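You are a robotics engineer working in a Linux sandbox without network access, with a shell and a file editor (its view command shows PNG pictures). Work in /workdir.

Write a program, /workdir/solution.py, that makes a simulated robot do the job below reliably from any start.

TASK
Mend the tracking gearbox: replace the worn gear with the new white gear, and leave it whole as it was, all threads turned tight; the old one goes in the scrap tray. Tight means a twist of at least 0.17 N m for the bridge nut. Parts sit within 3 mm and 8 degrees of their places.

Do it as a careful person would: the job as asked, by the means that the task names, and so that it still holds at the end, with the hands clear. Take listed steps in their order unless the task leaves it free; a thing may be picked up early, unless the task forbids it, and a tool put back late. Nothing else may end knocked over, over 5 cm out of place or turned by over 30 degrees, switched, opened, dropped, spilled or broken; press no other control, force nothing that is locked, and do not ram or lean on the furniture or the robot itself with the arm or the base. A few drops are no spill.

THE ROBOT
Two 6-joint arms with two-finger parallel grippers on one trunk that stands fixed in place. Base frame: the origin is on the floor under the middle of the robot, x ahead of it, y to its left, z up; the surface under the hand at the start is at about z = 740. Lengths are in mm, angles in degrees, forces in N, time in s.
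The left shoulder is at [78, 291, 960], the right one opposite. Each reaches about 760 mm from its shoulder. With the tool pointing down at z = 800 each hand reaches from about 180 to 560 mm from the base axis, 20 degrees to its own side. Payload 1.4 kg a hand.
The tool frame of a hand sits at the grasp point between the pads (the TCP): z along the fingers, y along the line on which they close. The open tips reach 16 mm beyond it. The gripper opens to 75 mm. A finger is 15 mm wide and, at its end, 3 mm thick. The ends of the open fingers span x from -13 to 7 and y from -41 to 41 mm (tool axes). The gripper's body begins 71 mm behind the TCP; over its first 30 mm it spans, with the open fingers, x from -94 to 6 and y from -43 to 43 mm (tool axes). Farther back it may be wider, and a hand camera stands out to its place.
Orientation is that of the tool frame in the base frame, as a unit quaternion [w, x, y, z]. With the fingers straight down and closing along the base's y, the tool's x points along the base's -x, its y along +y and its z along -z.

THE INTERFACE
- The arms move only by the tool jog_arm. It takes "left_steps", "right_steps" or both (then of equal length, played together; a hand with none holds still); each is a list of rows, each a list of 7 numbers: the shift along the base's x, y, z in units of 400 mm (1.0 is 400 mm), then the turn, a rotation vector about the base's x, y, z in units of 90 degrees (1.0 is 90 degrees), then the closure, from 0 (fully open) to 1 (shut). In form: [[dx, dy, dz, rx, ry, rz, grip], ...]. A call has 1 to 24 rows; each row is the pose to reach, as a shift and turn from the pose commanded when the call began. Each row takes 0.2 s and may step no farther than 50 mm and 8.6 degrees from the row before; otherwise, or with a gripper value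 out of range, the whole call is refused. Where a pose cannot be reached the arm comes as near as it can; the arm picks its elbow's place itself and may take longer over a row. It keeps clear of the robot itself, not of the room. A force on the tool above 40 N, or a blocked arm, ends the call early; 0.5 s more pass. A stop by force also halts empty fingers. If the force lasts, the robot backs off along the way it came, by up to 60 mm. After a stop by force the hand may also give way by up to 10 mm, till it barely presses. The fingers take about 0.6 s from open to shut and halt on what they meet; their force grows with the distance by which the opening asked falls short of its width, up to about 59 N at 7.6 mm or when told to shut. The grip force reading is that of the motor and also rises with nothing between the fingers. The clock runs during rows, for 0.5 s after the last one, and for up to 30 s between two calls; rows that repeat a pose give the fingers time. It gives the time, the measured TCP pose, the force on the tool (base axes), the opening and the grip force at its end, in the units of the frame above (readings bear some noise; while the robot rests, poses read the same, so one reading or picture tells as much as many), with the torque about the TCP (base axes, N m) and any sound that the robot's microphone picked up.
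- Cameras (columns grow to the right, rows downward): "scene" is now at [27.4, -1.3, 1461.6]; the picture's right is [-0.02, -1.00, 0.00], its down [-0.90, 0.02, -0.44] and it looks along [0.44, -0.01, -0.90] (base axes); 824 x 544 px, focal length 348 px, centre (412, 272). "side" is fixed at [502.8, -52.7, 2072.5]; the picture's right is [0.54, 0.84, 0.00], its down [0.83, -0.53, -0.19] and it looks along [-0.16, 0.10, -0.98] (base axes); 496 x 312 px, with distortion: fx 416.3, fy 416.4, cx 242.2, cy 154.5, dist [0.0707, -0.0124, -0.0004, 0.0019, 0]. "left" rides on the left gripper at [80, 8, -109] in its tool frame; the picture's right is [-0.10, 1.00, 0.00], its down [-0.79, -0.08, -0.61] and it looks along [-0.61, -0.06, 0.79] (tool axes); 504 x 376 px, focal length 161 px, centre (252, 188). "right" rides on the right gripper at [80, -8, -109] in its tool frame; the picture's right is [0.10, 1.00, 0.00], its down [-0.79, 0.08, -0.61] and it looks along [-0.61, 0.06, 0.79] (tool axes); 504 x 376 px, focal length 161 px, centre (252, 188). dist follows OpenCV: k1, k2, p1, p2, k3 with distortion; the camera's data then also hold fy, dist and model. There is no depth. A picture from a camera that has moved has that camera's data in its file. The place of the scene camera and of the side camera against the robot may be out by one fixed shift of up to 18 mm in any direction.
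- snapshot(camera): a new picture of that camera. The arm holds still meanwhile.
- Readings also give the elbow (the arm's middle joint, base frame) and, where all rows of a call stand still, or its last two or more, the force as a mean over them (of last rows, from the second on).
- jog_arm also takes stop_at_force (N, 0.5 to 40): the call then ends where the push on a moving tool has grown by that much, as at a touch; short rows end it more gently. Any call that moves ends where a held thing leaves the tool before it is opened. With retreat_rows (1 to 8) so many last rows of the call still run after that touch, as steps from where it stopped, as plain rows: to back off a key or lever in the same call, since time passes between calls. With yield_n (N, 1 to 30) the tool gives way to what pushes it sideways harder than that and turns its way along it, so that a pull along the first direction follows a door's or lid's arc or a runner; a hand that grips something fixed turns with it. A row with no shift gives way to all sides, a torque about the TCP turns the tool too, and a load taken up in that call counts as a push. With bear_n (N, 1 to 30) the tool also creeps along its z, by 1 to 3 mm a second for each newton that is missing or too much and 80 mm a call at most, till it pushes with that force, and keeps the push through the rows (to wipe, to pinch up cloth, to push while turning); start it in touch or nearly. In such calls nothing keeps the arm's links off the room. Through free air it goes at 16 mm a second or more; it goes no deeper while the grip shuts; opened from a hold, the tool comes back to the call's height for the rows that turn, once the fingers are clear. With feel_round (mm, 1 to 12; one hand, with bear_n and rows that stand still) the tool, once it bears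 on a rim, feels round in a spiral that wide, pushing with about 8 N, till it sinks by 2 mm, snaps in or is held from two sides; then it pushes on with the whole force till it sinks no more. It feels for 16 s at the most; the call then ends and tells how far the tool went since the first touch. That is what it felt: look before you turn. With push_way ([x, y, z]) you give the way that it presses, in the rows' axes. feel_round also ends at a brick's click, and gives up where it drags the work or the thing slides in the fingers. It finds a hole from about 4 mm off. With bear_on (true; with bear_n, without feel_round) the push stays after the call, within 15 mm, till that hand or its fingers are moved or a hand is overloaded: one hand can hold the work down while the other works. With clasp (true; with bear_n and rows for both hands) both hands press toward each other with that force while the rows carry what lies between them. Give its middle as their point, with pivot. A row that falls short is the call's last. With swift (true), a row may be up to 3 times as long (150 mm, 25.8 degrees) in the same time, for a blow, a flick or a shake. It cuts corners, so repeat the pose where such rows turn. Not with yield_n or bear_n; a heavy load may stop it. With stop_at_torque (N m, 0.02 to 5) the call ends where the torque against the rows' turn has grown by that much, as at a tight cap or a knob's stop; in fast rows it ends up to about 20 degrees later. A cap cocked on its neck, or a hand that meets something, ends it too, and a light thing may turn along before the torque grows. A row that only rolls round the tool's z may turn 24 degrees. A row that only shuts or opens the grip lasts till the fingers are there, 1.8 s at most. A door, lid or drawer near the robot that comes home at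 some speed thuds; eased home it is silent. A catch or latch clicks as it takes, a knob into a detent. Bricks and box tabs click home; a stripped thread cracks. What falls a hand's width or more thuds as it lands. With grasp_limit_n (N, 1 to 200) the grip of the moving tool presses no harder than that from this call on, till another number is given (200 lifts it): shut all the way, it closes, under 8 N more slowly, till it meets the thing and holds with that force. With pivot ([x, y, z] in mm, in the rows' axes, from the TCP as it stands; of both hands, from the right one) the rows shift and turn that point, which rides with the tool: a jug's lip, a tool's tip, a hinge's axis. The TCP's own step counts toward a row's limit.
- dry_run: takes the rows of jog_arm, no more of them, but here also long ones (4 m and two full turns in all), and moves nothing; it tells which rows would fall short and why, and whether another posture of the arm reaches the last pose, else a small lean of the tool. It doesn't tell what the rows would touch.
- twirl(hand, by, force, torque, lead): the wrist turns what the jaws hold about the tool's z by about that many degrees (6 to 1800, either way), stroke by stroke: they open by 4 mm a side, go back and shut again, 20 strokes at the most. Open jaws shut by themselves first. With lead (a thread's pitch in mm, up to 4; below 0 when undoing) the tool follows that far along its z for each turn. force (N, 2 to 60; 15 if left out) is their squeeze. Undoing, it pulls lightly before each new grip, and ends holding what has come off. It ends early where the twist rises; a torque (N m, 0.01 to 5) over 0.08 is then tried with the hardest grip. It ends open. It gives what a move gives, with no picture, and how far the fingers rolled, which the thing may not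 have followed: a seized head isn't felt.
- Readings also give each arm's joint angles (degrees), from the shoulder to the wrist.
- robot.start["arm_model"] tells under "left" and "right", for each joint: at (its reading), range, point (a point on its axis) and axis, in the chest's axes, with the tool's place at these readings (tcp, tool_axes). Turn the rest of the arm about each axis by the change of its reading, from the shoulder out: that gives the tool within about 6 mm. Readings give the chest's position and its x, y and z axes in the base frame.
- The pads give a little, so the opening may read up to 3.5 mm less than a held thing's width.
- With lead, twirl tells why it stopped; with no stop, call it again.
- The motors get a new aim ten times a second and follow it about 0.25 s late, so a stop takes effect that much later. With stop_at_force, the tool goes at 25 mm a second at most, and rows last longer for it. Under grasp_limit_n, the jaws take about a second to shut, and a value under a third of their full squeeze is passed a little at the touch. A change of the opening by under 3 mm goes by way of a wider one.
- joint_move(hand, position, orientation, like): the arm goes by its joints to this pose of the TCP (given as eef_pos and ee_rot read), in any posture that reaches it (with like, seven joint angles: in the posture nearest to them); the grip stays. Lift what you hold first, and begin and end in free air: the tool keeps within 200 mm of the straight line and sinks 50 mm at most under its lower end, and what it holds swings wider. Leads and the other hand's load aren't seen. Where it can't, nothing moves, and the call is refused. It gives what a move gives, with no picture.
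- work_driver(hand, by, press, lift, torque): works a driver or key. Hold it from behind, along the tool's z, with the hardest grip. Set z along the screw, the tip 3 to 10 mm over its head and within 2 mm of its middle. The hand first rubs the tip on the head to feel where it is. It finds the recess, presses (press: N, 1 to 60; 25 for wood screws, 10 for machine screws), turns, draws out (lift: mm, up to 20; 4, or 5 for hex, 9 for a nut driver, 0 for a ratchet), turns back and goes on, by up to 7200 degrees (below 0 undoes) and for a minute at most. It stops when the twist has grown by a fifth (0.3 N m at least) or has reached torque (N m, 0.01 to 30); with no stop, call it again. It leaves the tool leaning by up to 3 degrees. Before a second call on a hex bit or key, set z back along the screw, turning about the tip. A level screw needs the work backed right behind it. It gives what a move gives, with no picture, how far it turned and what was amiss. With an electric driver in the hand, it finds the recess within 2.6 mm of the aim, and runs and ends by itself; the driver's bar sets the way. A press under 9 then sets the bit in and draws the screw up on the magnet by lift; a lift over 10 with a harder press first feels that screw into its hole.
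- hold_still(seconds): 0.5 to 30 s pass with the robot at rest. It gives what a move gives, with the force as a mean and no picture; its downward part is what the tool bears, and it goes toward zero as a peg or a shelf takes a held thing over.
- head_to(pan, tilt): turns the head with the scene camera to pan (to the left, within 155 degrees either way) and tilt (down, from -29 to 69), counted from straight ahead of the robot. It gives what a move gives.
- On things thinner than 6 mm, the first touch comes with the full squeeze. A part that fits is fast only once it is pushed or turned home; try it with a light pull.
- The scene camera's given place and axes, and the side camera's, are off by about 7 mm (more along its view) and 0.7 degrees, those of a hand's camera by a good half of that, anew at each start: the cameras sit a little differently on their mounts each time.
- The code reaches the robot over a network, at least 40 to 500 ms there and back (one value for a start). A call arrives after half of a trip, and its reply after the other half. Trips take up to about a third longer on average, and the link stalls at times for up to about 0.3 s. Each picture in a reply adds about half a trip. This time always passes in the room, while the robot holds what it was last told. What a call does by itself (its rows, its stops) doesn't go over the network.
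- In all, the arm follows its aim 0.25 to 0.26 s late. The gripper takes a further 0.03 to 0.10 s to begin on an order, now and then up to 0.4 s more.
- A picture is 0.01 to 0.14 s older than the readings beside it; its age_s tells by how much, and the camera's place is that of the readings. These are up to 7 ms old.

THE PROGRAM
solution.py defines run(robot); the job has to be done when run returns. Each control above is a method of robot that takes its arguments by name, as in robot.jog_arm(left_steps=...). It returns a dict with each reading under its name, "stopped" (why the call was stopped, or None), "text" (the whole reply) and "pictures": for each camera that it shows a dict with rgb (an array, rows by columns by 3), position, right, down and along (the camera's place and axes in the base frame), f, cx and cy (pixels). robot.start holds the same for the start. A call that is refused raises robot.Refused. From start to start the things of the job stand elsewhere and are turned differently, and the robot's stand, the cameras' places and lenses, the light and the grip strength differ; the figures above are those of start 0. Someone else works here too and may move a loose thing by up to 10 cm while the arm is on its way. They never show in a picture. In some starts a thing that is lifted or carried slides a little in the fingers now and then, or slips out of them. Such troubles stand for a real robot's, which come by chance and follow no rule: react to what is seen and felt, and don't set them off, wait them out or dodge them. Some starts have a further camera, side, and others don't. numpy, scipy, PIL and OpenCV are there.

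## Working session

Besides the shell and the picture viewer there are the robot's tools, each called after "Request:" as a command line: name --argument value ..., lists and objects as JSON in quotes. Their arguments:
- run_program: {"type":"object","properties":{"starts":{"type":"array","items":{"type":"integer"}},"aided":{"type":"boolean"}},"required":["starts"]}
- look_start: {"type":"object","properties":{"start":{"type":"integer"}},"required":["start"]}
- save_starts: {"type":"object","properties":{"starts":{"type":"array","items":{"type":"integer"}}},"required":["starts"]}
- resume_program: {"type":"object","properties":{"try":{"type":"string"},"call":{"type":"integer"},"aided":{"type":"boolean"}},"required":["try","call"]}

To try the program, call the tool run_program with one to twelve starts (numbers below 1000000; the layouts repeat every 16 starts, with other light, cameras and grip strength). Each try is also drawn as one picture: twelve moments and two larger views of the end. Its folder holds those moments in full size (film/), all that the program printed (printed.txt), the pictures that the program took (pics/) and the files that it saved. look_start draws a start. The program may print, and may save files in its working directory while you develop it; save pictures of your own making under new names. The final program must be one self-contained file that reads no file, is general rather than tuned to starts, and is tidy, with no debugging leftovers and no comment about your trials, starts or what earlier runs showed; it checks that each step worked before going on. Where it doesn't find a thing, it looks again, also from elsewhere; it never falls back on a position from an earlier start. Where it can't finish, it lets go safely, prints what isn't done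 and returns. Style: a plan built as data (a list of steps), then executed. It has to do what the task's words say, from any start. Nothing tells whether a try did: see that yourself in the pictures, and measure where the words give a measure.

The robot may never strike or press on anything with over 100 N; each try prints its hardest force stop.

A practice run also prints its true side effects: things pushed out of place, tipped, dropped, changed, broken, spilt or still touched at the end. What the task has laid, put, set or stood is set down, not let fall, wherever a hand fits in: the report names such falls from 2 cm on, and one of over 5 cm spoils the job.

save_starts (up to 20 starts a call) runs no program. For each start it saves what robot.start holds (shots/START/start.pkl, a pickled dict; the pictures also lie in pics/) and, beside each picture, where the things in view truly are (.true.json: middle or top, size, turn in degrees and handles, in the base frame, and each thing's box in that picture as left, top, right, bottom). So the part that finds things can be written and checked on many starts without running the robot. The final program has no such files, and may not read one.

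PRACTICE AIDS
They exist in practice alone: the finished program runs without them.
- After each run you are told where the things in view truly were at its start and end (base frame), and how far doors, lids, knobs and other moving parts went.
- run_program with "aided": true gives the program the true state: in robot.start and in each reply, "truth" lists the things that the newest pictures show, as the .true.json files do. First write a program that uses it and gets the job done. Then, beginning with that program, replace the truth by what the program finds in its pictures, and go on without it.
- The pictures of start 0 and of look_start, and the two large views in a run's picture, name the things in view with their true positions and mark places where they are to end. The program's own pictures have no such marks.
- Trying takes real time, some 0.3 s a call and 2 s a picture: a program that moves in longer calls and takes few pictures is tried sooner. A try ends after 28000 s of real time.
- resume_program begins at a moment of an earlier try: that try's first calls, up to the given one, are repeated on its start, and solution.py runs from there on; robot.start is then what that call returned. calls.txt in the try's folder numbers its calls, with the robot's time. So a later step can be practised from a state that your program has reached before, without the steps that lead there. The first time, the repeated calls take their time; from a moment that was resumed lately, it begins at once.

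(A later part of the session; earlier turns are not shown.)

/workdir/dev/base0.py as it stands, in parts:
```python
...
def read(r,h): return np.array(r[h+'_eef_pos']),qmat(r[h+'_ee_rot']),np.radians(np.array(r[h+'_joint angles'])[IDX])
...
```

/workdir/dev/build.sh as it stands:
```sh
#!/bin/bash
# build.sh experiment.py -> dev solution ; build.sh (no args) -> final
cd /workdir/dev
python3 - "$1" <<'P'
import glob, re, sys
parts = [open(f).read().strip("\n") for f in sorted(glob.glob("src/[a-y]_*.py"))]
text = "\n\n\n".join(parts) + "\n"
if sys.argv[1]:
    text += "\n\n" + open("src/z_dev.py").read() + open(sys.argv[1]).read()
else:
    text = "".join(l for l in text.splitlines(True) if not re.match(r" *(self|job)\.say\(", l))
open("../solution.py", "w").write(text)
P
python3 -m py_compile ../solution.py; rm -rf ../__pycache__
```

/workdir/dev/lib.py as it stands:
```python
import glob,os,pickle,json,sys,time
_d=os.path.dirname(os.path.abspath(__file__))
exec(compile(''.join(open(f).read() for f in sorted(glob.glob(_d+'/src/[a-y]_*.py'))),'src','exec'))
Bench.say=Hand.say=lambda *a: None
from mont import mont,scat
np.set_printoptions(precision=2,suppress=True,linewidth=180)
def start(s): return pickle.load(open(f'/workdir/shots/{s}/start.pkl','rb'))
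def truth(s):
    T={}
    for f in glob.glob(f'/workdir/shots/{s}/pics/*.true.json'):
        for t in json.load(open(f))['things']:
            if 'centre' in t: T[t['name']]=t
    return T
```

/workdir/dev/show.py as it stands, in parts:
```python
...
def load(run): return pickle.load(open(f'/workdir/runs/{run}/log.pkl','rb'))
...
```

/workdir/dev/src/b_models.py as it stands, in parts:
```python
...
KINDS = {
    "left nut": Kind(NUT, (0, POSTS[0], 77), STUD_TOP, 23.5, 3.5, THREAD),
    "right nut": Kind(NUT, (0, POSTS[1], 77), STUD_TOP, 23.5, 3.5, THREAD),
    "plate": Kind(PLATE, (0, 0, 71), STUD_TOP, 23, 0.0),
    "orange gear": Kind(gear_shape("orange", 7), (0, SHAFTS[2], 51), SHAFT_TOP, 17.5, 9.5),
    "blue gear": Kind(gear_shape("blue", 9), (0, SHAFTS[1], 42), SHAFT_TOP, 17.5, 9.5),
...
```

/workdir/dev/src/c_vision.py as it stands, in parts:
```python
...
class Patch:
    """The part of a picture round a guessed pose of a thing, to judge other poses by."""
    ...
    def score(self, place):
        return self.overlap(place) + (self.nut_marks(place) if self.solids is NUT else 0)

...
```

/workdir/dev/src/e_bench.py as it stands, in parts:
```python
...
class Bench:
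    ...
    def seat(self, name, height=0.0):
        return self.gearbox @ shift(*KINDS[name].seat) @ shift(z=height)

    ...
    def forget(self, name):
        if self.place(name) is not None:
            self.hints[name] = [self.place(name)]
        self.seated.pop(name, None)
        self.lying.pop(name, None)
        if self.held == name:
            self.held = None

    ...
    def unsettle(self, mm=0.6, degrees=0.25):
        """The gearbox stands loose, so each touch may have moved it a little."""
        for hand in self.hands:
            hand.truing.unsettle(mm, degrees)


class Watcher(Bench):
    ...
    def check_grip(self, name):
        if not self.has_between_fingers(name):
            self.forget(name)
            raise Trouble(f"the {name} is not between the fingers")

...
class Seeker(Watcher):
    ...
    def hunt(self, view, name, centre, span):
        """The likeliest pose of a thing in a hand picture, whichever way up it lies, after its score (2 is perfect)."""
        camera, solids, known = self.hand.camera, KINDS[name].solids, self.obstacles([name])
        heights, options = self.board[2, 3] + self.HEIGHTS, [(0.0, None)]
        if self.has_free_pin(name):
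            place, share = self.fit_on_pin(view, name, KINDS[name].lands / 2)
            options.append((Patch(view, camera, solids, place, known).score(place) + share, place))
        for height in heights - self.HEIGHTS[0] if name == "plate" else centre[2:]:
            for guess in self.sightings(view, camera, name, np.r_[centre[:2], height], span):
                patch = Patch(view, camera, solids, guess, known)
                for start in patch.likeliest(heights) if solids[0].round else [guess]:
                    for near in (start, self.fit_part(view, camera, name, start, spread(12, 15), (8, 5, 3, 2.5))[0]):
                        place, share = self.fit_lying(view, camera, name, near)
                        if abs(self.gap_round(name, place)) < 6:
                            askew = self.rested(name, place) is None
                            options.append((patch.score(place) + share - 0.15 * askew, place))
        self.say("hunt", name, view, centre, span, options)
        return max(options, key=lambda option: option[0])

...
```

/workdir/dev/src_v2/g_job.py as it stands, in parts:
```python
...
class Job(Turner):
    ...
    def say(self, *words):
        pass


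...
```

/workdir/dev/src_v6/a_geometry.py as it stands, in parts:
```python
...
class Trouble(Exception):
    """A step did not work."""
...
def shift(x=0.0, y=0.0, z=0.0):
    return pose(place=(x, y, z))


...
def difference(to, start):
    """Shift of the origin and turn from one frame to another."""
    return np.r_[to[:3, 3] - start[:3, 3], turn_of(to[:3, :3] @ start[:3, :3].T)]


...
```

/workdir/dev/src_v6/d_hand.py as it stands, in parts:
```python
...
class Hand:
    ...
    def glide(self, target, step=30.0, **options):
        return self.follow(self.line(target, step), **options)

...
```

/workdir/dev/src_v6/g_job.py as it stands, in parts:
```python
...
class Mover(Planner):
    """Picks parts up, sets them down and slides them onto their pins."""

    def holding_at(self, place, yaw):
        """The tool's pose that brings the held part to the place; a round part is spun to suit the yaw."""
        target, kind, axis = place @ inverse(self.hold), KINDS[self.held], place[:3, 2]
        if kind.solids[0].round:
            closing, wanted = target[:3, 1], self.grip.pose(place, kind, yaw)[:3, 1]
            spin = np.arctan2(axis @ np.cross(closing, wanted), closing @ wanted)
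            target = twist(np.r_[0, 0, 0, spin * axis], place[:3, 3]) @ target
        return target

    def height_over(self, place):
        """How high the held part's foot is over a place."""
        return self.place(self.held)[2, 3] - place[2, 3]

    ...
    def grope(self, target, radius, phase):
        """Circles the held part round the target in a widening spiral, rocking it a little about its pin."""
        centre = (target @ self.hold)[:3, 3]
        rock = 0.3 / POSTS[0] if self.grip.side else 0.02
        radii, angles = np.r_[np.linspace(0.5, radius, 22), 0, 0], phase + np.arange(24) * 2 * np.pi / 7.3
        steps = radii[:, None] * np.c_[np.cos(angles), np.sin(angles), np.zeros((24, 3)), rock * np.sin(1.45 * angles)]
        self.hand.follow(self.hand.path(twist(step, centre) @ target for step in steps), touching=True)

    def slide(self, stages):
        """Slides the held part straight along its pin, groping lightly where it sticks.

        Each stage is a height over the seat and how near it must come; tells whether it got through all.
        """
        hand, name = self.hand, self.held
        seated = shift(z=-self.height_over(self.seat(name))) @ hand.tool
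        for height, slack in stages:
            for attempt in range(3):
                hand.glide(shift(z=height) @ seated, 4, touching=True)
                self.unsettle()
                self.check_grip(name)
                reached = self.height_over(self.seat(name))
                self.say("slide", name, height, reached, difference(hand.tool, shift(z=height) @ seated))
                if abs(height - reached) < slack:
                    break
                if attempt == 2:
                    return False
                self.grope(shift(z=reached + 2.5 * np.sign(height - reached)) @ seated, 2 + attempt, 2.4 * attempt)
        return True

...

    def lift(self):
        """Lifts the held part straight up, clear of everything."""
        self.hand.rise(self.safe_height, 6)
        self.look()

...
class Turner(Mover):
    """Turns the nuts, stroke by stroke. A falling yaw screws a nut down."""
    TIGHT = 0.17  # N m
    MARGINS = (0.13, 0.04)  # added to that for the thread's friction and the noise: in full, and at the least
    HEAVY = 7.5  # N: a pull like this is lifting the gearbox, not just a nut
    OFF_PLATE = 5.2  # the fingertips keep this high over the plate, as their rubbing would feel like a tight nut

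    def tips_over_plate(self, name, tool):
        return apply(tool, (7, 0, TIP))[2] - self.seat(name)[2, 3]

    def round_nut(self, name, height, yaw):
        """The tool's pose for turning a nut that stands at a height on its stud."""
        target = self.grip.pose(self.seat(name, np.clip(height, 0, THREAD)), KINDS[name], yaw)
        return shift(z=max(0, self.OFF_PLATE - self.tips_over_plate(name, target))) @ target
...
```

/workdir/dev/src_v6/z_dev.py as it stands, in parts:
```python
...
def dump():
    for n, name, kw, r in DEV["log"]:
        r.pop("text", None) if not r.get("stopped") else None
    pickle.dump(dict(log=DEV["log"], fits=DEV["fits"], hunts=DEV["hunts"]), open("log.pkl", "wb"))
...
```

```bash
cd /workdir/runs; sed -n '/stroke right nut 5/,/MARK 2/p' 022_start107/trace.txt | grep -v " true  \|on pin\|home" | cut -c1-175 | head -40; cat ../dev/t38.py
```

```text
  84 stroke right nut 5.04 True tips 5.57 R gap 23.8 Fz 0 Mz -0.08 | true [   0 -105   89] yaw -78 tilt 0 err [-0.   0.   0.4] mytilt 0.0
  86 swung right nut tips 7.82 [ 1.  -2.5  0.5 -0.   0.2 -0.1] R gap 37.8 Fz -0 Mz 0.02 | true [   0 -105   89] yaw -78 tilt 0 err [-0.   0.   0.4] mytilt 0.0
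  88 stroke right nut 5.43 True tips 5.77 R gap 23.4 Fz -1 Mz -0.03 | true [   0 -105   90] yaw 61 tilt 0 err [-0.   0.  -0.2] mytilt 0.0
  90 swung right nut tips 7.64 [ 0.6 -2.2 -0.1  0.1 -0.2 -0.1] R gap 37.4 Fz -1 Mz 0.05 | true [   0 -105   90] yaw 61 tilt 0 err [-0.   0.  -0.2] mytilt 0.0
  92 stroke right nut 5.82 True tips 8.2 R gap 23.4 Fz 0 Mz -0.04 | true [  -1 -105   90] yaw -159 tilt 0 err [1.  0.  0.2] mytilt 0.0
  95 swung right nut tips 7.8 [ 0.4 -2.8 -0.3 -0.2  0.1 -0.5] R gap 37.4 Fz -1 Mz 0.08 | true [  -1 -105   90] yaw -159 tilt 0 err [1.  0.  0.2] mytilt 0.0
  97 stroke right nut 5.94 True tips 8.7 R gap 23.8 Fz 2 Mz -0.09 | true [  -1 -105   90] yaw -114 tilt 0 err [1.  0.  0.3] mytilt 0.0
  99 swung right nut tips 9.48 [ 1.2  0.9  1.3  0.1 -0.  -0.1] R gap 37.8 Fz 2 Mz -0.01 | true [  -1 -105   90] yaw -114 tilt 0 err [1.  0.  0.3] mytilt 0.0
  101 stroke right nut 6.15 True tips 5.16 R gap 23.4 Fz -1 Mz -0.08 | true [  -1 -105   90] yaw -39 tilt 0 err [1.  0.  0.4] mytilt 0.0
  102 pull right nut 4.62 R gap 23.4 Fz -3 Mz -0.03 | true [  -1 -105   94] yaw -39 tilt 0 err [0.7 0.1 1. ] mytilt 0.4
  103 pull right nut 7.73 groped R gap 23.4 Fz -1 Mz -0.01 | true [  -1 -109   98] yaw -40 tilt 0 err [ 0.4 -0.1  0.1] mytilt 0.8
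  104 slide right nut 22.0 16.45 [-2.2 -0.7 -5.5 -0.3  0.6  0.1] R gap 23.4 Fz -2 Mz -0.02 | true [  -3 -110  101] yaw -40 tilt 1 err [ 0.1  0.2 -0.2] mytilt 1.2
TROUBLE 107 Trouble('the right nut is not between the fingers')
MARK trouble: call 107, sim 299 s, real 418 s
   NOTE 108 stopped in row 1 (right hand): the held thing left the tool; the commanded pose is now the measured one
  114 review  422 0.94 [-0.3 -0.1  0.   0.   0.   0. ] L gap 74.9 Fz 1 Mz 0.00 | chassis moved [0. 0. 0.] yaw 0 tilt 0
  118 hunt right nut span 400 score 1.66 rival 1.40 | true [ -91 -197    7] yaw -53 tilt 180 err [ 1.4 -0.1  0.5] mytilt 180.0
  121 hunt right nut span 70 score 1.94 rival 1.30 | true [ -91 -197    7] yaw -53 tilt 180 err [ 0.8 -0.8  0.3] mytilt 180.0
  121 relay right nut right -130 179.96 90.0 R gap 74.9 Fz 3 Mz 0.02 | true [ -91 -197    7] yaw -53 tilt 180 err [ 0.8 -0.8  0.3] mytilt 180.0
  127 confirm right nut True 0.83 R gap 38.1 Fz 2 Mz -0.04 | true [ -91 -197    7] yaw -53 tilt 180 err [10.5  3.3  0.7] mytilt 180.0
  127 reach right nut [ 11.4   7.4 -35.5   0.   -0.2   0.3] R gap 38.1 Fz 2 Mz -0.04 | true [ -91 -197    7] yaw -53 tilt 180 err [10.5  3.3  0.7] mytilt 180.0
  138 confirm right nut True 1.0 R gap 38.1 Fz 5 Mz 0.03 | true [ -91 -197    7] yaw -53 tilt 180 err [ 7.7  2.3 -0. ] mytilt 179.9
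  138 reach right nut [-2.5 -1.6 -0.4  0.2 -0.5  0.1] R gap 38.1 Fz 5 Mz 0.03 | true [ -91 -197    7] yaw -53 tilt 180 err [ 7.7  2.3 -0. ] mytilt 179.9
  149 confirm right nut True 0.97 R gap 38.1 Fz 4 Mz 0.06 | true [ -91 -197    7] yaw -53 tilt 180 err [8.6 3.4 0.1] mytilt 180.0
  149 reach right nut [ 1.6  1.4 -0.4 -0.   0.1 -0. ] R gap 38.1 Fz 4 Mz 0.06 | true [ -91 -197    7] yaw -53 tilt 180 err [8.6 3.4 0.1] mytilt 180.0
  153 hold right nut 1.0 [-0.1 -0.  -0.   0.   0.  -0. ] 0.0 [-0.  -0.   0.1  0.   0.5 -0. ] R gap 23.1 Fz -4 Mz -0.04 | true [-103 -203  117] yaw -53 tilt 176 err [9.3 1.8 0.
  158 hold right nut 0.0 [ 0.  0.  0.  0.  0. -0.] 0.0 [ 0.   0.  -0.3  0.  -1.  -0. ] R gap 23.1 Fz 2 Mz 0.06 | true [-113 -235   43] yaw -151 tilt 90 err [-0.9  0.7 -6.2] my
  159 down right nut -1.87 R gap 23.1 Fz 2 Mz -0.06 | true [-110 -234   17] yaw -151 tilt 89 err [ 0.8 -1.3 -6.5] mytilt 89.9
  163 confirm right nut True 0.81 R gap 37.1 Fz -3 Mz -0.06 | true [-116 -237   12] yaw -150 tilt 90 err [ 1.  -0.7  0.3] mytilt 90.0
  166 hunt right nut span 400 nothing; best [0.0] | unknown; true [(array([  0., 105.,  84.]), 0), (array([-116., -237.,   12.]), 90)]
  169 hunt right nut span 70 score 1.39 rival 1.06 | true [-116 -237   12] yaw -150 tilt 90 err [ 2.3 -0.9  0.3] mytilt 90.0
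  174 hunt right nut span 70 score 1.59 rival 1.25 | true [-116 -237   12] yaw -150 tilt 90 err [ 2.3 -1.   0.4] mytilt 90.0
  174 relay right nut right -40 90.03 0.0 R gap 74.9 Fz 2 Mz 0.00 | true [-116 -237   12] yaw -150 tilt 90 err [ 2.3 -1.   0.4] mytilt 90.0
  181 confirm right nut True 0.85 R gap 38.1 Fz 1 Mz -0.05 | true [-116 -237   12] yaw -150 tilt 90 err [1.2 0.3 0.3] mytilt 90.0
  181 reach right nut [ -0.1   0.7 -33.8  -0.3   0.1   0.7] R gap 38.1 Fz 1 Mz -0.05 | true [-116 -237   12] yaw -150 tilt 90 err [1.2 0.3 0.3] mytilt 90.0
  184 confirm right nut True 0.86 R gap 38.1 Fz 2 Mz 0.01 | true [-116 -237   12] yaw -150 tilt 90 err [1.6 1.  0.1] mytilt 90.0
  184 reach right nut [ 0.6  1.1 -1.3  0.2 -0.4 -0.6] R gap 38.1 Fz 2 Mz 0.01 | true [-116 -237   12] yaw -150 tilt 90 err [1.6 1.  0.1] mytilt 90.0
  188 hold right nut 0.88 [-0.   0.1 -0.   0.   0.   0. ] 0.91 [ 0.4  0.1 -0.2  0.   1.   0. ] R gap 23.1 Fz -2 Mz 0.01 | true [-116 -237  130] yaw -149 tilt 90 err [ 0.3 -0.5
  192 hold right nut 0.91 [ 0.1  0.  -0.   0.   0.   0. ] 1.0 [ 0.4 -0.  -0.2 -0.   0.8 -0. ] R gap 23.1 Fz -0 Mz 0.01 | true [-106 -238   33] yaw 147 tilt 1 err [ 0.9 -1.3  1
  193 down right nut 0.82 R gap 23.1 Fz 3 Mz -0.01 | true [-106 -238    8] yaw 148 tilt 1 err [ 1.5 -1.2  0.2] mytilt 0.4
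from show import *
run,a,b=sys.argv[1],int(sys.argv[2]),int(sys.argv[3])
L=load(run); s=None
for n,name,kw,r in L['log']:
    if name=='jog_arm': s='left' if 'left_steps' in kw else 'right'
    if a<=n<=b and name not in ('dry_run','snapshot'):
        q=r[s+'_ee_rot']; R=Rotation.from_quat(q[1:]+q[:1]).as_matrix()
        T=[(t['centre'],t['yaw'],t['tilt']) for t in r.get('truth') or [] if t['name']==(sys.argv[4] if len(sys.argv)>4 else 'bridge nut')]
        tip=np.array(r[s+'_eef_pos'])+R@[-1,0,15]
        print(n,name[:4],len(kw.get(s+'_steps',[])),'t%.1f'%r['time'],s[0],'tip',tip.round(1),'lean %.0f yaw %.0f'%(np.degrees(np.arccos(-R[2,2])),np.degrees(heading(R))),'F',np.array(r[s+'_force']).round(),'g',r[s+'_finger_gap'],np.array(r[s+'_joint angles'])[[0,1,3,4,5,6]].round(),T, r.get('stopped') or '')
```

```bash
cd /workdir/runs; cat > /tmp/sl.py <<'E'
import re,glob,numpy as np
from collections import Counter
rows=[]
for f in glob.glob('0[12][0-9]_start*/trace.txt'):
    if int(f[:3])<16: continue
    for l in open(f):
        m=re.match(r'\s+(\d+) slide (.*?) (-?[\d.]+) (-?[\d.]+) \[.*?\] (.) gap ([\d.]+) Fz (-?\d+)',l)
        if m: rows.append((f[:-10],int(m[1]),m[2],float(m[3]),float(m[4]),-int(m[7])))
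up=[r for r in rows if r[5]>=0 and r[3]>r[4]-3]
for lo,hi in((-9,2),(2,4),(4,6),(6,8),(8,12),(12,99)):
    print('short',lo,hi,sorted(Counter(r[5] for r in rows if lo<=r[3]-r[4]<hi and r[3]>r[4]).items()))
print([r for r in rows if r[5]>=5])
print('down')
for lo,hi in((0,2),(2,3.5),(3.5,6),(6,99)):
    print('over',lo,hi,sorted(Counter(r[5] for r in rows if lo<=r[4]-r[3]<hi).items()))
E
python3 /tmp/sl.py; grep -h " pull " 01[89]*/trace.txt 02[02]*/trace.txt | awk '{g=($6=="groped"); print $5, g?"g":"", g?$11:$10}' | sort -n | tr '\n' ';'; echo; grep -h "hunt worn\|hunt orange" 022_start1{07,23}/trace.txt | cut -c1-150
```

```text
short -9 2 [(-3, 2), (-2, 20), (-1, 25), (0, 20), (1, 14), (2, 40), (3, 27), (4, 3)]
short 2 4 [(-1, 1), (0, 5), (1, 14), (2, 94), (3, 43), (4, 8)]
short 4 6 [(0, 5), (1, 19), (2, 62), (3, 42), (4, 1), (5, 1)]
short 6 8 [(0, 1), (1, 2), (2, 38), (3, 18)]
short 8 12 [(1, 2), (2, 7), (3, 6)]
short 12 99 []
[('018_start20', 229, 'orange gear', 17.0, 11.33, 5)]
down
over 0 2 [(-5, 1), (-4, 5), (-3, 5), (-2, 70), (-1, 100), (0, 39), (1, 5), (2, 23), (3, 1), (4, 1)]
over 2 3.5 [(-6, 1), (-5, 10), (-4, 35), (-3, 49), (-2, 62), (-1, 53), (0, 19), (1, 3), (2, 2), (3, 1)]
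over 3.5 6 [(-5, 3), (-4, 7), (-3, 9), (-2, 23), (-1, 17), (0, 10), (1, 2), (2, 2), (3, 1)]
over 6 99 [(-7, 1), (-6, 9), (-5, 7), (-4, 10), (-3, 13), (-2, 9), (-1, 3), (0, 2), (1, 1), (2, 2)]
0.39 g -2;0.55 g -3;0.61  -6;0.73  -7;0.76 g -3;0.85  -6;1.32  -6;1.54  -5;1.6  -6;3.01  -3;3.31  -3;3.36  -4;3.43  -3;3.67  -2;4.14  -2;4.43  -3;4.6  -3;4.62  -3;4.62  -3;4.74  -4;4.81  -3;5.12  -3;5.12  -3;5.64  -1;5.67  -2;6.09 g -0;6.24  -1;6.38 g -1;6.61  -2;7.17  -2;7.34  -3;7.47  -3;7.57  -0;7.65  -3;7.73 g -1;9.09  -3;9.31  -3;9.32  -2;9.37  -2;9.46  -3;9.48  -2;9.79  -2;9.79  -2;10.08  -1;10.12  -2;10.31  -2;10.34  -1;10.35  -3;10.94  -2;10.94  -3;10.99  -2;11.12  -3;11.24  -3;11.29  -3;11.3  -2;11.74  -1;12.33  -3;12.45  -3;12.46  -2;13.04  -2;13.76  -2;13.79  -1;14.63  -2;15.82  -2;16.39  -0;16.86  -4;17.02  -1;17.22  -2;17.55  -1;18.85  -1;20.49  -1;20.66  -2;22.29  -2;22.36  -1;
  416 hunt worn gear span 400 score 1.39 rival 1.34 | true [ 0 24 42] yaw -84 tilt 0 err [-2.4  1.7  9.7] mytilt 12.7
  420 hunt worn gear span 70 score 1.45 rival 1.32 | true [ 0 24 42] yaw -84 tilt 0 err [-0.  -0.3  0.6] mytilt 0.1
  426 hunt worn gear span 70 score 1.45 rival 1.36 | true [ 0 24 42] yaw -84 tilt 0 err [ 0.1 -0.2  1. ] mytilt 0.1
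  462 hunt worn gear span 400 score 1.54 rival 1.36 | true [ 0 24 42] yaw -84 tilt 0 err [-1.8  1.3  9. ] mytilt 12.3
  466 hunt worn gear span 70 score 1.42 rival 1.32 | true [ 0 24 42] yaw -84 tilt 0 err [-4.6  2.3  7.3] mytilt 6.3
  270 hunt orange gear span 400 score 1.76 rival 1.64 | true [  0 -51  60] yaw -85 tilt 0 err [ 0.1 -0.4 -0.3] mytilt 0.2
  273 hunt orange gear span 70 score 1.79 rival 1.67 | true [  0 -51  60] yaw -85 tilt 0 err [ 0.2 -0.4 -0.4] mytilt 0.3
  369 hunt worn gear span 400 score 1.39 rival 1.37 | true [ 0 24 42] yaw -82 tilt 0 err [-2.6  1.4  9.9] mytilt 12.6
  373 hunt worn gear span 70 score 1.44 rival 1.34 | true [ 0 24 42] yaw -82 tilt 0 err [ 0.  -0.   0.8] mytilt 0.1
  379 hunt worn gear span 70 score 1.50 rival 1.49 | true [ 0 24 42] yaw -82 tilt 0 err [ 0.3 -0.3  1.1] mytilt 0.1
  422 hunt worn gear span 400 score 1.47 rival 1.40 | true [ 0 24 42] yaw -78 tilt 0 err [-1.2  1.7  8.1] mytilt 11.3
  426 hunt worn gear span 70 score 1.51 rival 1.35 | true [ 0 24 42] yaw -78 tilt 0 err [-3.9  1.6  7. ] mytilt 6.8
```

```bash
cd /workdir/dev; cat > t46.py <<'E'
from lib import *
out=[]
for f in sorted(glob.glob('/workdir/runs/0[12][0-9]_start*/log.pkl')):
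    if int(f.split('/')[-2][:3])<15: continue
    try: L=pickle.load(open(f,'rb'))
    except Exception as e: continue
    for h in L.get('hunts',[]):
        name=h['name']; st=h['state']
        if KINDS[name].seat is None or KINDS[name].seat in [KINDS[o].seat for o in st['seated']]: continue
        o=h['options']
        if len(o)<2 or h['truth'] is None or h['chassis'] is None: continue
        tn={'left nut':'bridge nut','right nut':'bridge nut','plate':'bridge plate'}.get(name,name)
        ch=[np.array(t['centre'])-(0,0,45) for t in h['truth'] if t['name']=='gearbox chassis' and 'centre' in t]
        org=ch[0] if ch else h['chassis']
        T=[np.array(t['centre'])-org for t in h['truth'] if t['name']==tn and 'centre' in t]
        on=any(np.linalg.norm(t[:2]-KINDS[name].seat[:2])<6 and t[2]>35 for t in T)
        out.append((on,name,round(o[1][0],2),round(max([x[0] for x in o[2:]]+[0]),2),h['span'],f.split('/')[-2],h['pic']))
pickle.dump(out,open('/tmp/t46.pkl','wb'))
for r in out:
    if r[0]: print(r)
off=sorted([r for r in out if not r[0]],key=lambda r:-r[2]); print(len(off)); 
for r in off[:12]: print(r)
E
timeout 550 python3 -u t46.py
```

```text
(True, 'plate', np.float32(1.05), np.float32(1.01), 400, '015_start11', 252)
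(True, 'plate', np.float32(1.34), np.float32(1.26), 400, '015_start11', 257)
(True, 'plate', np.float32(1.39), np.float32(1.09), 70, '015_start11', 262)
(True, 'right nut', np.float32(1.81), np.float32(1.72), 400, '018_start36', 110)
(True, 'right nut', np.float32(1.83), np.float32(1.68), 70, '018_start36', 113)
(True, 'worn gear', np.float32(1.33), np.float32(1.39), 400, '022_start107', 416)
(True, 'worn gear', np.float32(1.45), np.float32(1.4), 70, '022_start107', 420)
(True, 'worn gear', np.float32(1.45), np.float32(1.42), 70, '022_start107', 426)
(True, 'worn gear', np.float32(1.31), np.float32(1.54), 400, '022_start107', 462)
(True, 'worn gear', np.float32(1.38), np.float32(1.42), 70, '022_start107', 466)
(True, 'orange gear', np.float32(1.76), np.float32(1.69), 400, '022_start123', 270)
(True, 'orange gear', np.float32(1.79), np.float32(1.67), 70, '022_start123', 273)
(True, 'worn gear', np.float32(1.34), np.float32(1.39), 400, '022_start123', 369)
(True, 'worn gear', np.float32(1.44), np.float32(1.34), 70, '022_start123', 373)
(True, 'worn gear', np.float32(1.5), np.float32(1.49), 70, '022_start123', 379)
(True, 'worn gear', np.float32(1.33), np.float32(1.47), 400, '022_start123', 422)
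(True, 'worn gear', np.float32(1.47), np.float32(1.51), 70, '022_start123', 426)
204
(False, 'right nut', np.float32(0.77), np.float32(0.81), 70, '015_start0', 130)
(False, 'plate', np.float32(0.7), np.float32(1.2), 70, '015_start11', 347)
(False, 'plate', np.float32(0.65), np.float32(1.35), 70, '015_start11', 326)
(False, 'plate', np.float32(0.59), np.float32(1.2), 400, '015_start3', 334)
(False, 'plate', np.float32(0.53), np.float32(1.7), 70, '015_start11', 387)
(False, 'right nut', np.float32(0.5), np.float32(1.85), 400, '015_start10', 327)
(False, 'plate', np.float32(0.49), np.float32(1.0), 70, '015_start3', 341)
(False, 'plate', np.float32(0.44), np.float32(1.45), 400, '015_start3', 307)
(False, 'plate', np.float32(0.42), 0, 70, '015_start3', 327)
(False, 'plate', np.float32(0.39), np.float32(1.48), 400, '015_start11', 341)
(False, 'right nut', np.float32(0.38), np.float32(1.11), 400, '015_start0', 153)
(False, 'right nut', np.float32(0.38), np.float32(1.63), 400, '015_start10', 126)
```

```bash
cd /workdir/dev; python3 - <<'E'
def sub(p,a,b):
    p='src/'+p; s=open(p).read(); assert s.count(a)==1,(p,a,s.count(a)); open(p,'w').write(s.replace(a,b))
s=open('src/g_job.py').read()
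a=s.index('    def slide(self, stages):'); b=s.index('    def lift(self):')
s=s[:a]+'''    def slide(self, stages, most_lead=0):
        """Slides the held part straight along its pin, groping lightly where it sticks.

        Each stage is a height over the seat and how near it must come; tells whether it got through all.
        A stretched arm trails far on its way up, so while the load stays light it is led on by up to most_lead.
        """
        hand, name, lead = self.hand, self.held, 0
        seated = shift(z=-self.height_over(self.seat(name))) @ hand.tool
        for height, slack in stages:
            gropes = 0
            while True:
                aim = shift(z=height + lead) @ seated
                hand.glide(aim, 4, touching=True)
                self.unsettle()
                self.check_grip(name)
                short = height - self.height_over(self.seat(name))
                self.say("slide", name, height, height - short, difference(hand.tool, aim), "lead", lead)
                if abs(short) < slack and hand.load < self.HEAVY:
                    break
                if short > 0 and hand.load < self.LIGHT and lead < most_lead:
                    lead += 4
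                elif gropes < 2:
                    self.grope(shift(z=2.5 * np.sign(short) - short) @ aim, 2 + gropes, 2.4 * gropes)
                    gropes += 1
                else:
                    return False
        return True

    def draw_off(self):
        """Draws the held part up off its pin; one that sticks is eased back and left there."""
        name, kind, start = self.held, KINDS[self.held], self.hand.tool
        foot, clear = self.height_over(self.seat(name)), kind.pin - kind.seat[2] + 9
        heights = np.linspace(foot, clear, int(abs(clear - foot) / 20) + 2)[1:]
        if not self.slide([(height, 6) for height in heights], 12):
            self.hand.glide(start, 4, touching=True)
            self.forget(name)
            raise Trouble(f"the {name} sticks on its pin")

'''+s[b:]
open('src/g_job.py','w').write(s)
sub('g_job.py','''    """Picks parts up, sets them down and slides them onto their pins."""
''','''    """Picks parts up, sets them down and slides them onto their pins."""
    LIGHT, HEAVY = 4.5, 7.5  # N: the pull that a free part needs at most, and one that begins to lift the gearbox
''')
sub('g_job.py','''    HEAVY = 7.5  # N: a pull like this is lifting the gearbox, not just a nut
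''','')
sub('e_bench.py','''            options.append((Patch(view, camera, solids, place, known).score(place) + share, place))
''','''            options.append((Patch(view, camera, solids, place, known).score(place) + share + 0.2, place))
''')
sub('e_bench.py','''        """The likeliest pose of a thing in a hand picture, whichever way up it lies, after its score (2 is perfect)."""
''','''        """The likeliest pose of a thing in a hand picture, whichever way up it lies, after its score (2 is perfect).

        Its own pin counts as likelier than other places, and a pose askew as less likely.
        """
''')
E
./build.sh; python3 lint.py; ./build.sh exp/full.py
```

```text
(no output)
```

Request:
run_program --starts '[107,123,155,171,187,131,147,163,116,132]' --aided true

```text
start 107: the program ran to its end; ended at 1833 s after 860 calls; force stops 0; side effects: none; picture: runs/023_start107/film.png
truly, at the start (base frame, mm): white gear middle [392.0, -71.0, 757.0], turned -90.0 degrees; blue gear middle [525.0, 47.0, 800.0], turned -86.0 degrees; orange gear middle [525.0, 9.0, 809.0], turned -86.0 degrees; bridge plate middle [525.0, 60.0, 823.0], turned -90.0 degrees; bridge nut middle [525.0, 165.0, 833.0], turned -90.0 degrees; bridge nut middle [525.0, -45.0, 833.0], turned -90.0 degrees; worn gear middle [525.0, 84.0, 791.0], turned -86.0 degrees; scrap tray top [545.0, -153.0, 753.0], turned 148.0 degrees; gearbox chassis middle [525.0, 60.0, 794.0], turned -90.0 degrees; scrap tray middle [545.0, -153.0, 761.0], turned 148.0 degrees; gearbox board middle [555.0, 60.0, 749.0], turned -90.0 degrees
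truly, at the end (base frame, mm): white gear middle [526.0, 84.0, 791.0], turned -72.0 degrees; blue gear middle [526.0, 47.0, 800.0], turned -84.0 degrees; orange gear middle [525.0, 9.0, 809.0], turned -82.0 degrees; bridge plate middle [526.0, 60.0, 823.0], turned -91.0 degrees; bridge nut middle [527.0, 165.0, 833.0], turned -58.0 degrees; bridge nut middle [525.0, -45.0, 833.0], turned -48.0 degrees; worn gear middle [549.0, -152.0, 762.0], turned -92.0 degrees; scrap tray top [545.0, -153.0, 753.0], turned 148.0 degrees; scrap tray middle [545.0, -153.0, 761.0], turned 148.0 degrees; gearbox chassis middle [526.0, 60.0, 794.0], turned -91.0 degrees
The gearbox is mended. 1832.7 [(675, 'the right nut is not where it was')]

start 123: the program ran to its end; ended at 1661 s after 916 calls; force stops 0; side effects: none; picture: runs/023_start123/film.png
truly, at the start (base frame, mm): white gear middle [392.0, -71.0, 757.0], turned -90.0 degrees; blue gear middle [525.0, 46.0, 800.0], turned -86.0 degrees; orange gear middle [525.0, 9.0, 809.0], turned -86.0 degrees; bridge plate middle [525.0, 60.0, 823.0], turned -90.0 degrees; bridge nut middle [525.0, 165.0, 833.0], turned -90.0 degrees; bridge nut middle [525.0, -45.0, 833.0], turned -90.0 degrees; worn gear middle [525.0, 84.0, 791.0], turned -86.0 degrees; scrap tray top [545.0, -153.0, 753.0], turned 148.0 degrees; gearbox chassis middle [525.0, 60.0, 794.0], turned -90.0 degrees; gearbox board middle [555.0, 60.0, 749.0], turned -90.0 degrees; scrap tray middle [545.0, -153.0, 761.0], turned 148.0 degrees
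truly, at the end (base frame, mm): white gear middle [527.0, 84.0, 791.0], turned -73.0 degrees; blue gear middle [526.0, 47.0, 800.0], turned -87.0 degrees; orange gear middle [526.0, 10.0, 809.0], turned -85.0 degrees; bridge plate middle [527.0, 60.0, 823.0], turned -92.0 degrees; bridge nut middle [529.0, 165.0, 833.0], turned -96.0 degrees; bridge nut middle [525.0, -45.0, 833.0], turned -55.0 degrees; worn gear middle [549.0, -153.0, 762.0], turned -94.0 degrees; scrap tray top [545.0, -153.0, 753.0], turned 148.0 degrees; scrap tray middle [545.0, -153.0, 761.0], turned 148.0 degrees; gearbox chassis middle [527.0, 60.0, 794.0], turned -91.0 degrees
The gearbox is mended. 1661.0 [(536, 'something is in the way of the left hand')]

start 155: the program ran to its end; ended at 1539 s after 842 calls; force stops 0; side effects: none; picture: runs/023_start155/film.png
truly, at the start (base frame, mm): white gear middle [392.0, -71.0, 757.0], turned -90.0 degrees; blue gear middle [525.0, 46.0, 800.0], turned -86.0 degrees; orange gear middle [525.0, 9.0, 809.0], turned -86.0 degrees; bridge plate middle [525.0, 60.0, 823.0], turned -90.0 degrees; bridge nut middle [525.0, 165.0, 833.0], turned -90.0 degrees; bridge nut middle [525.0, -45.0, 833.0], turned -90.0 degrees; worn gear middle [525.0, 84.0, 791.0], turned -86.0 degrees; scrap tray top [545.0, -153.0, 753.0], turned 148.0 degrees; gearbox chassis middle [525.0, 60.0, 794.0], turned -90.0 degrees; gearbox board middle [555.0, 60.0, 749.0], turned -90.0 degrees; scrap tray middle [545.0, -153.0, 761.0], turned 148.0 degrees
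truly, at the end (base frame, mm): white gear middle [527.0, 84.0, 791.0], turned -73.0 degrees; blue gear middle [526.0, 47.0, 800.0], turned -87.0 degrees; orange gear middle [525.0, 10.0, 809.0], turned -87.0 degrees; bridge plate middle [526.0, 60.0, 823.0], turned -91.0 degrees; bridge nut middle [528.0, 165.0, 833.0], turned -64.0 degrees; bridge nut middle [653.0, -42.0, 756.0], turned -149.0 degrees; worn gear middle [548.0, -152.0, 762.0], turned -93.0 degrees; scrap tray top [545.0, -153.0, 753.0], turned 148.0 degrees; scrap tray middle [545.0, -153.0, 761.0], turned 148.0 degrees; gearbox chassis middle [526.0, 60.0, 794.0], turned -91.0 degrees
Not done: put the right nut on; screw the right nut tight; see that the worn gear is still in the tray; take the hands clear. 1538.7 [(723, 'the right nut is not on its pin'), (736, 'the right nut cannot be moved to a free spot'), (753, 'the right nut cannot be moved to a free spot'), (769, 'the right nut cannot be moved to a free spot'), (786, 'the right nut cannot be moved to a free spot'), (802, 'the right nut cannot be moved to a free spot'), (820, 'the right nut cannot be moved to a free spot'), (836, 'the right nut cannot be moved to a free spot')]

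start 171: the program ran to its end; ended at 1704 s after 895 calls; force stops 0; side effects: none; picture: runs/023_start171/film.png
truly, at the start (base frame, mm): white gear middle [392.0, -71.0, 757.0], turned -90.0 degrees; blue gear middle [525.0, 46.0, 800.0], turned -86.0 degrees; orange gear middle [525.0, 9.0, 809.0], turned -86.0 degrees; bridge plate middle [525.0, 60.0, 823.0], turned -90.0 degrees; bridge nut middle [525.0, 165.0, 833.0], turned -90.0 degrees; bridge nut middle [525.0, -45.0, 833.0], turned -90.0 degrees; worn gear middle [525.0, 84.0, 791.0], turned -86.0 degrees; scrap tray top [545.0, -153.0, 753.0], turned 148.0 degrees; scrap tray middle [545.0, -153.0, 761.0], turned 148.0 degrees; gearbox chassis middle [525.0, 60.0, 794.0], turned -90.0 degrees; gearbox board middle [555.0, 60.0, 749.0], turned -90.0 degrees
truly, at the end (base frame, mm): white gear middle [525.0, 84.0, 791.0], turned -72.0 degrees; blue gear middle [525.0, 46.0, 800.0], turned -87.0 degrees; orange gear middle [524.0, 9.0, 809.0], turned -88.0 degrees; bridge plate middle [524.0, 59.0, 823.0], turned -90.0 degrees; bridge nut middle [525.0, 165.0, 833.0], turned -79.0 degrees; bridge nut middle [524.0, -45.0, 833.0], turned -76.0 degrees; worn gear middle [550.0, -151.0, 762.0], turned -91.0 degrees; scrap tray top [545.0, -153.0, 753.0], turned 148.0 degrees; scrap tray middle [545.0, -153.0, 761.0], turned 148.0 degrees; gearbox chassis middle [525.0, 60.0, 794.0], turned -91.0 degrees
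The gearbox is mended. 1704.3 None

start 187: the program ran to its end; ended at 1527 s after 872 calls; force stops 0; side effects: none; picture: runs/023_start187/film.png
truly, at the start (base frame, mm): white gear middle [392.0, -71.0, 757.0], turned -90.0 degrees; blue gear middle [525.0, 47.0, 800.0], turned -86.0 degrees; orange gear middle [525.0, 9.0, 809.0], turned -86.0 degrees; bridge plate middle [525.0, 60.0, 823.0], turned -90.0 degrees; bridge nut middle [525.0, 165.0, 833.0], turned -90.0 degrees; bridge nut middle [525.0, -45.0, 833.0], turned -90.0 degrees; worn gear middle [525.0, 84.0, 791.0], turned -86.0 degrees; scrap tray top [545.0, -153.0, 753.0], turned 148.0 degrees; scrap tray middle [545.0, -153.0, 761.0], turned 148.0 degrees; gearbox chassis middle [525.0, 60.0, 794.0], turned -90.0 degrees; gearbox board middle [555.0, 60.0, 749.0], turned -90.0 degrees
truly, at the end (base frame, mm): white gear middle [527.0, 85.0, 791.0], turned -73.0 degrees; blue gear middle [526.0, 47.0, 800.0], turned -88.0 degrees; orange gear middle [526.0, 10.0, 809.0], turned -86.0 degrees; bridge plate middle [526.0, 61.0, 823.0], turned -91.0 degrees; bridge nut middle [529.0, 166.0, 833.0], turned -72.0 degrees; bridge nut middle [525.0, -44.0, 833.0], turned -58.0 degrees; worn gear middle [548.0, -153.0, 762.0], turned -93.0 degrees; scrap tray top [545.0, -153.0, 753.0], turned 148.0 degrees; scrap tray middle [545.0, -153.0, 761.0], turned 148.0 degrees; gearbox chassis middle [527.0, 61.0, 794.0], turned -91.0 degrees; gearbox board middle [555.0, 60.0, 749.0], turned -90.0 degrees
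The gearbox is mended. 1527.0 None

start 131: the program ran to its end; ended at 1997 s after 1114 calls; force stops 0; side effects: none; picture: runs/023_start131/film.png
truly, at the start (base frame, mm): white gear middle [390.0, 133.0, 757.0], turned 74.0 degrees; blue gear middle [525.0, 96.0, 800.0], turned -86.0 degrees; orange gear middle [525.0, 59.0, 809.0], turned -86.0 degrees; bridge plate middle [525.0, 110.0, 823.0], turned -90.0 degrees; bridge nut middle [525.0, 215.0, 833.0], turned -90.0 degrees; bridge nut middle [525.0, 5.0, 833.0], turned -90.0 degrees; worn gear middle [525.0, 134.0, 791.0], turned -86.0 degrees; scrap tray top [478.0, -175.0, 753.0], turned -97.0 degrees; gearbox chassis middle [525.0, 110.0, 794.0], turned -90.0 degrees; scrap tray middle [478.0, -175.0, 761.0], turned -97.0 degrees; gearbox board middle [555.0, 110.0, 749.0], turned -90.0 degrees
truly, at the end (base frame, mm): white gear middle [527.0, 134.0, 791.0], turned 81.0 degrees; blue gear middle [527.0, 97.0, 800.0], turned -87.0 degrees; orange gear middle [526.0, 59.0, 809.0], turned -86.0 degrees; bridge plate middle [527.0, 111.0, 823.0], turned -91.0 degrees; bridge nut middle [529.0, 215.0, 833.0], turned -117.0 degrees; bridge nut middle [525.0, 5.0, 833.0], turned -124.0 degrees; worn gear middle [476.0, -174.0, 762.0], turned -120.0 degrees; scrap tray top [479.0, -175.0, 753.0], turned -97.0 degrees; scrap tray middle [479.0, -175.0, 761.0], turned -97.0 degrees; gearbox chassis middle [527.0, 110.0, 794.0], turned -91.0 degrees; gearbox board middle [556.0, 110.0, 749.0], turned -90.0 degrees
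The gearbox is mended. 1996.5 [(529, 'something is in the way of the left hand'), (842, 'something is in the way of the left hand')]

start 147: the program ran to its end; ended at 1540 s after 822 calls; force stops 0; side effects: none; picture: runs/023_start147/film.png
truly, at the start (base frame, mm): white gear middle [390.0, 133.0, 757.0], turned 74.0 degrees; blue gear middle [525.0, 97.0, 800.0], turned -86.0 degrees; orange gear middle [525.0, 59.0, 809.0], turned -86.0 degrees; bridge plate middle [525.0, 110.0, 823.0], turned -90.0 degrees; bridge nut middle [525.0, 215.0, 833.0], turned -90.0 degrees; bridge nut middle [525.0, 5.0, 833.0], turned -90.0 degrees; worn gear middle [525.0, 134.0, 791.0], turned -86.0 degrees; scrap tray top [478.0, -175.0, 753.0], turned -97.0 degrees; gearbox chassis middle [525.0, 110.0, 794.0], turned -90.0 degrees; scrap tray middle [478.0, -175.0, 761.0], turned -97.0 degrees; gearbox board middle [555.0, 110.0, 749.0], turned -90.0 degrees
truly, at the end (base frame, mm): white gear middle [526.0, 135.0, 791.0], turned 80.0 degrees; blue gear middle [526.0, 97.0, 800.0], turned -85.0 degrees; orange gear middle [525.0, 59.0, 809.0], turned -87.0 degrees; bridge plate middle [526.0, 110.0, 823.0], turned -91.0 degrees; bridge nut middle [526.0, 215.0, 833.0], turned -134.0 degrees; bridge nut middle [525.0, 5.0, 833.0], turned -121.0 degrees; worn gear middle [478.0, -174.0, 762.0], turned -115.0 degrees; scrap tray top [478.0, -175.0, 753.0], turned -97.0 degrees; scrap tray middle [478.0, -175.0, 761.0], turned -97.0 degrees; gearbox chassis middle [525.0, 110.0, 794.0], turned -90.0 degrees; gearbox board middle [555.0, 110.0, 749.0], turned -90.0 degrees
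The gearbox is mended. 1539.7 None

start 163: the program ran to its end; ended at 1848 s after 1046 calls; force stops 0; side effects: none; picture: runs/023_start163/film.png
truly, at the start (base frame, mm): white gear middle [390.0, 133.0, 757.0], turned 74.0 degrees; blue gear middle [525.0, 96.0, 800.0], turned -86.0 degrees; orange gear middle [525.0, 59.0, 809.0], turned -86.0 degrees; bridge plate middle [525.0, 110.0, 823.0], turned -90.0 degrees; bridge nut middle [525.0, 215.0, 833.0], turned -90.0 degrees; bridge nut middle [525.0, 5.0, 833.0], turned -90.0 degrees; worn gear middle [525.0, 134.0, 791.0], turned -86.0 degrees; scrap tray top [478.0, -175.0, 753.0], turned -97.0 degrees; scrap tray middle [478.0, -175.0, 761.0], turned -97.0 degrees; gearbox chassis middle [525.0, 110.0, 794.0], turned -90.0 degrees; gearbox board middle [555.0, 110.0, 749.0], turned -90.0 degrees
truly, at the end (base frame, mm): white gear middle [528.0, 135.0, 791.0], turned 82.0 degrees; blue gear middle [527.0, 97.0, 800.0], turned -87.0 degrees; orange gear middle [527.0, 60.0, 809.0], turned -86.0 degrees; bridge plate middle [527.0, 111.0, 823.0], turned -91.0 degrees; bridge nut middle [528.0, 216.0, 833.0], turned -125.0 degrees; bridge nut middle [527.0, 6.0, 833.0], turned -67.0 degrees; worn gear middle [478.0, -175.0, 762.0], turned -118.0 degrees; scrap tray top [478.0, -175.0, 753.0], turned -97.0 degrees; scrap tray middle [478.0, -175.0, 761.0], turned -97.0 degrees; gearbox chassis middle [527.0, 111.0, 794.0], turned -90.0 degrees; gearbox board middle [555.0, 110.0, 749.0], turned -90.0 degrees
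The gearbox is mended. 1848.1 [(644, 'the right nut is not where it was'), (808, 'the right nut is not on its pin')]

start 116: the program ran to its end; ended at 1276 s after 748 calls; force stops 0; side effects: none; picture: runs/023_start116/film.png
truly, at the start (base frame, mm): white gear middle [354.0, 167.0, 758.0], turned 148.0 degrees; blue gear middle [475.0, 96.0, 800.0], turned -86.0 degrees; orange gear middle [475.0, 59.0, 809.0], turned -86.0 degrees; bridge plate middle [475.0, 110.0, 823.0], turned -90.0 degrees; bridge nut middle [475.0, 215.0, 833.0], turned -90.0 degrees; bridge nut middle [475.0, 5.0, 833.0], turned -90.0 degrees; worn gear middle [475.0, 134.0, 791.0], turned -86.0 degrees; scrap tray top [530.0, -120.0, 753.0], turned -90.0 degrees; gearbox chassis middle [475.0, 110.0, 794.0], turned -90.0 degrees; gearbox board middle [505.0, 110.0, 749.0], turned -90.0 degrees; scrap tray middle [530.0, -120.0, 761.0], turned -90.0 degrees
truly, at the end (base frame, mm): white gear middle [477.0, 134.0, 791.0], turned 150.0 degrees; blue gear middle [476.0, 97.0, 800.0], turned -86.0 degrees; orange gear middle [476.0, 59.0, 809.0], turned -87.0 degrees; bridge plate middle [477.0, 111.0, 823.0], turned -91.0 degrees; bridge nut middle [477.0, 215.0, 833.0], turned -122.0 degrees; bridge nut middle [475.0, 5.0, 833.0], turned -105.0 degrees; worn gear middle [531.0, -121.0, 762.0], turned -92.0 degrees; scrap tray top [530.0, -120.0, 753.0], turned -90.0 degrees; gearbox chassis middle [476.0, 110.0, 794.0], turned -91.0 degrees; gearbox board middle [505.0, 110.0, 749.0], turned -90.0 degrees; scrap tray middle [530.0, -120.0, 761.0], turned -90.0 degrees
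The gearbox is mended. 1275.8 None

start 132: the program ran to its end; ended at 1984 s after 889 calls; force stops 0; side effects: none; picture: runs/023_start132/film.png
truly, at the start (base frame, mm): white gear middle [354.0, 167.0, 758.0], turned 148.0 degrees; blue gear middle [475.0, 96.0, 800.0], turned -86.0 degrees; orange gear middle [475.0, 59.0, 809.0], turned -86.0 degrees; bridge plate middle [475.0, 110.0, 823.0], turned -90.0 degrees; bridge nut middle [475.0, 215.0, 833.0], turned -90.0 degrees; bridge nut middle [475.0, 5.0, 833.0], turned -90.0 degrees; worn gear middle [475.0, 134.0, 791.0], turned -86.0 degrees; scrap tray top [530.0, -120.0, 753.0], turned -90.0 degrees; gearbox chassis middle [475.0, 110.0, 794.0], turned -90.0 degrees; gearbox board middle [505.0, 110.0, 749.0], turned -90.0 degrees; scrap tray middle [530.0, -120.0, 761.0], turned -90.0 degrees
truly, at the end (base frame, mm): white gear middle [475.0, 133.0, 791.0], turned 149.0 degrees; blue gear middle [475.0, 96.0, 800.0], turned -86.0 degrees; orange gear middle [474.0, 59.0, 809.0], turned -83.0 degrees; bridge plate middle [475.0, 110.0, 823.0], turned -90.0 degrees; bridge nut middle [475.0, 215.0, 833.0], turned -123.0 degrees; bridge nut middle [475.0, 5.0, 833.0], turned -7.0 degrees; worn gear middle [534.0, -124.0, 762.0], turned -89.0 degrees; scrap tray top [530.0, -120.0, 753.0], turned -90.0 degrees; gearbox chassis middle [475.0, 110.0, 794.0], turned -90.0 degrees; scrap tray middle [530.0, -120.0, 761.0], turned -90.0 degrees; gearbox board middle [505.0, 110.0, 749.0], turned -90.0 degrees
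The gearbox is mended. 1984.1 [(522, 'the plate is not where it was')]
```

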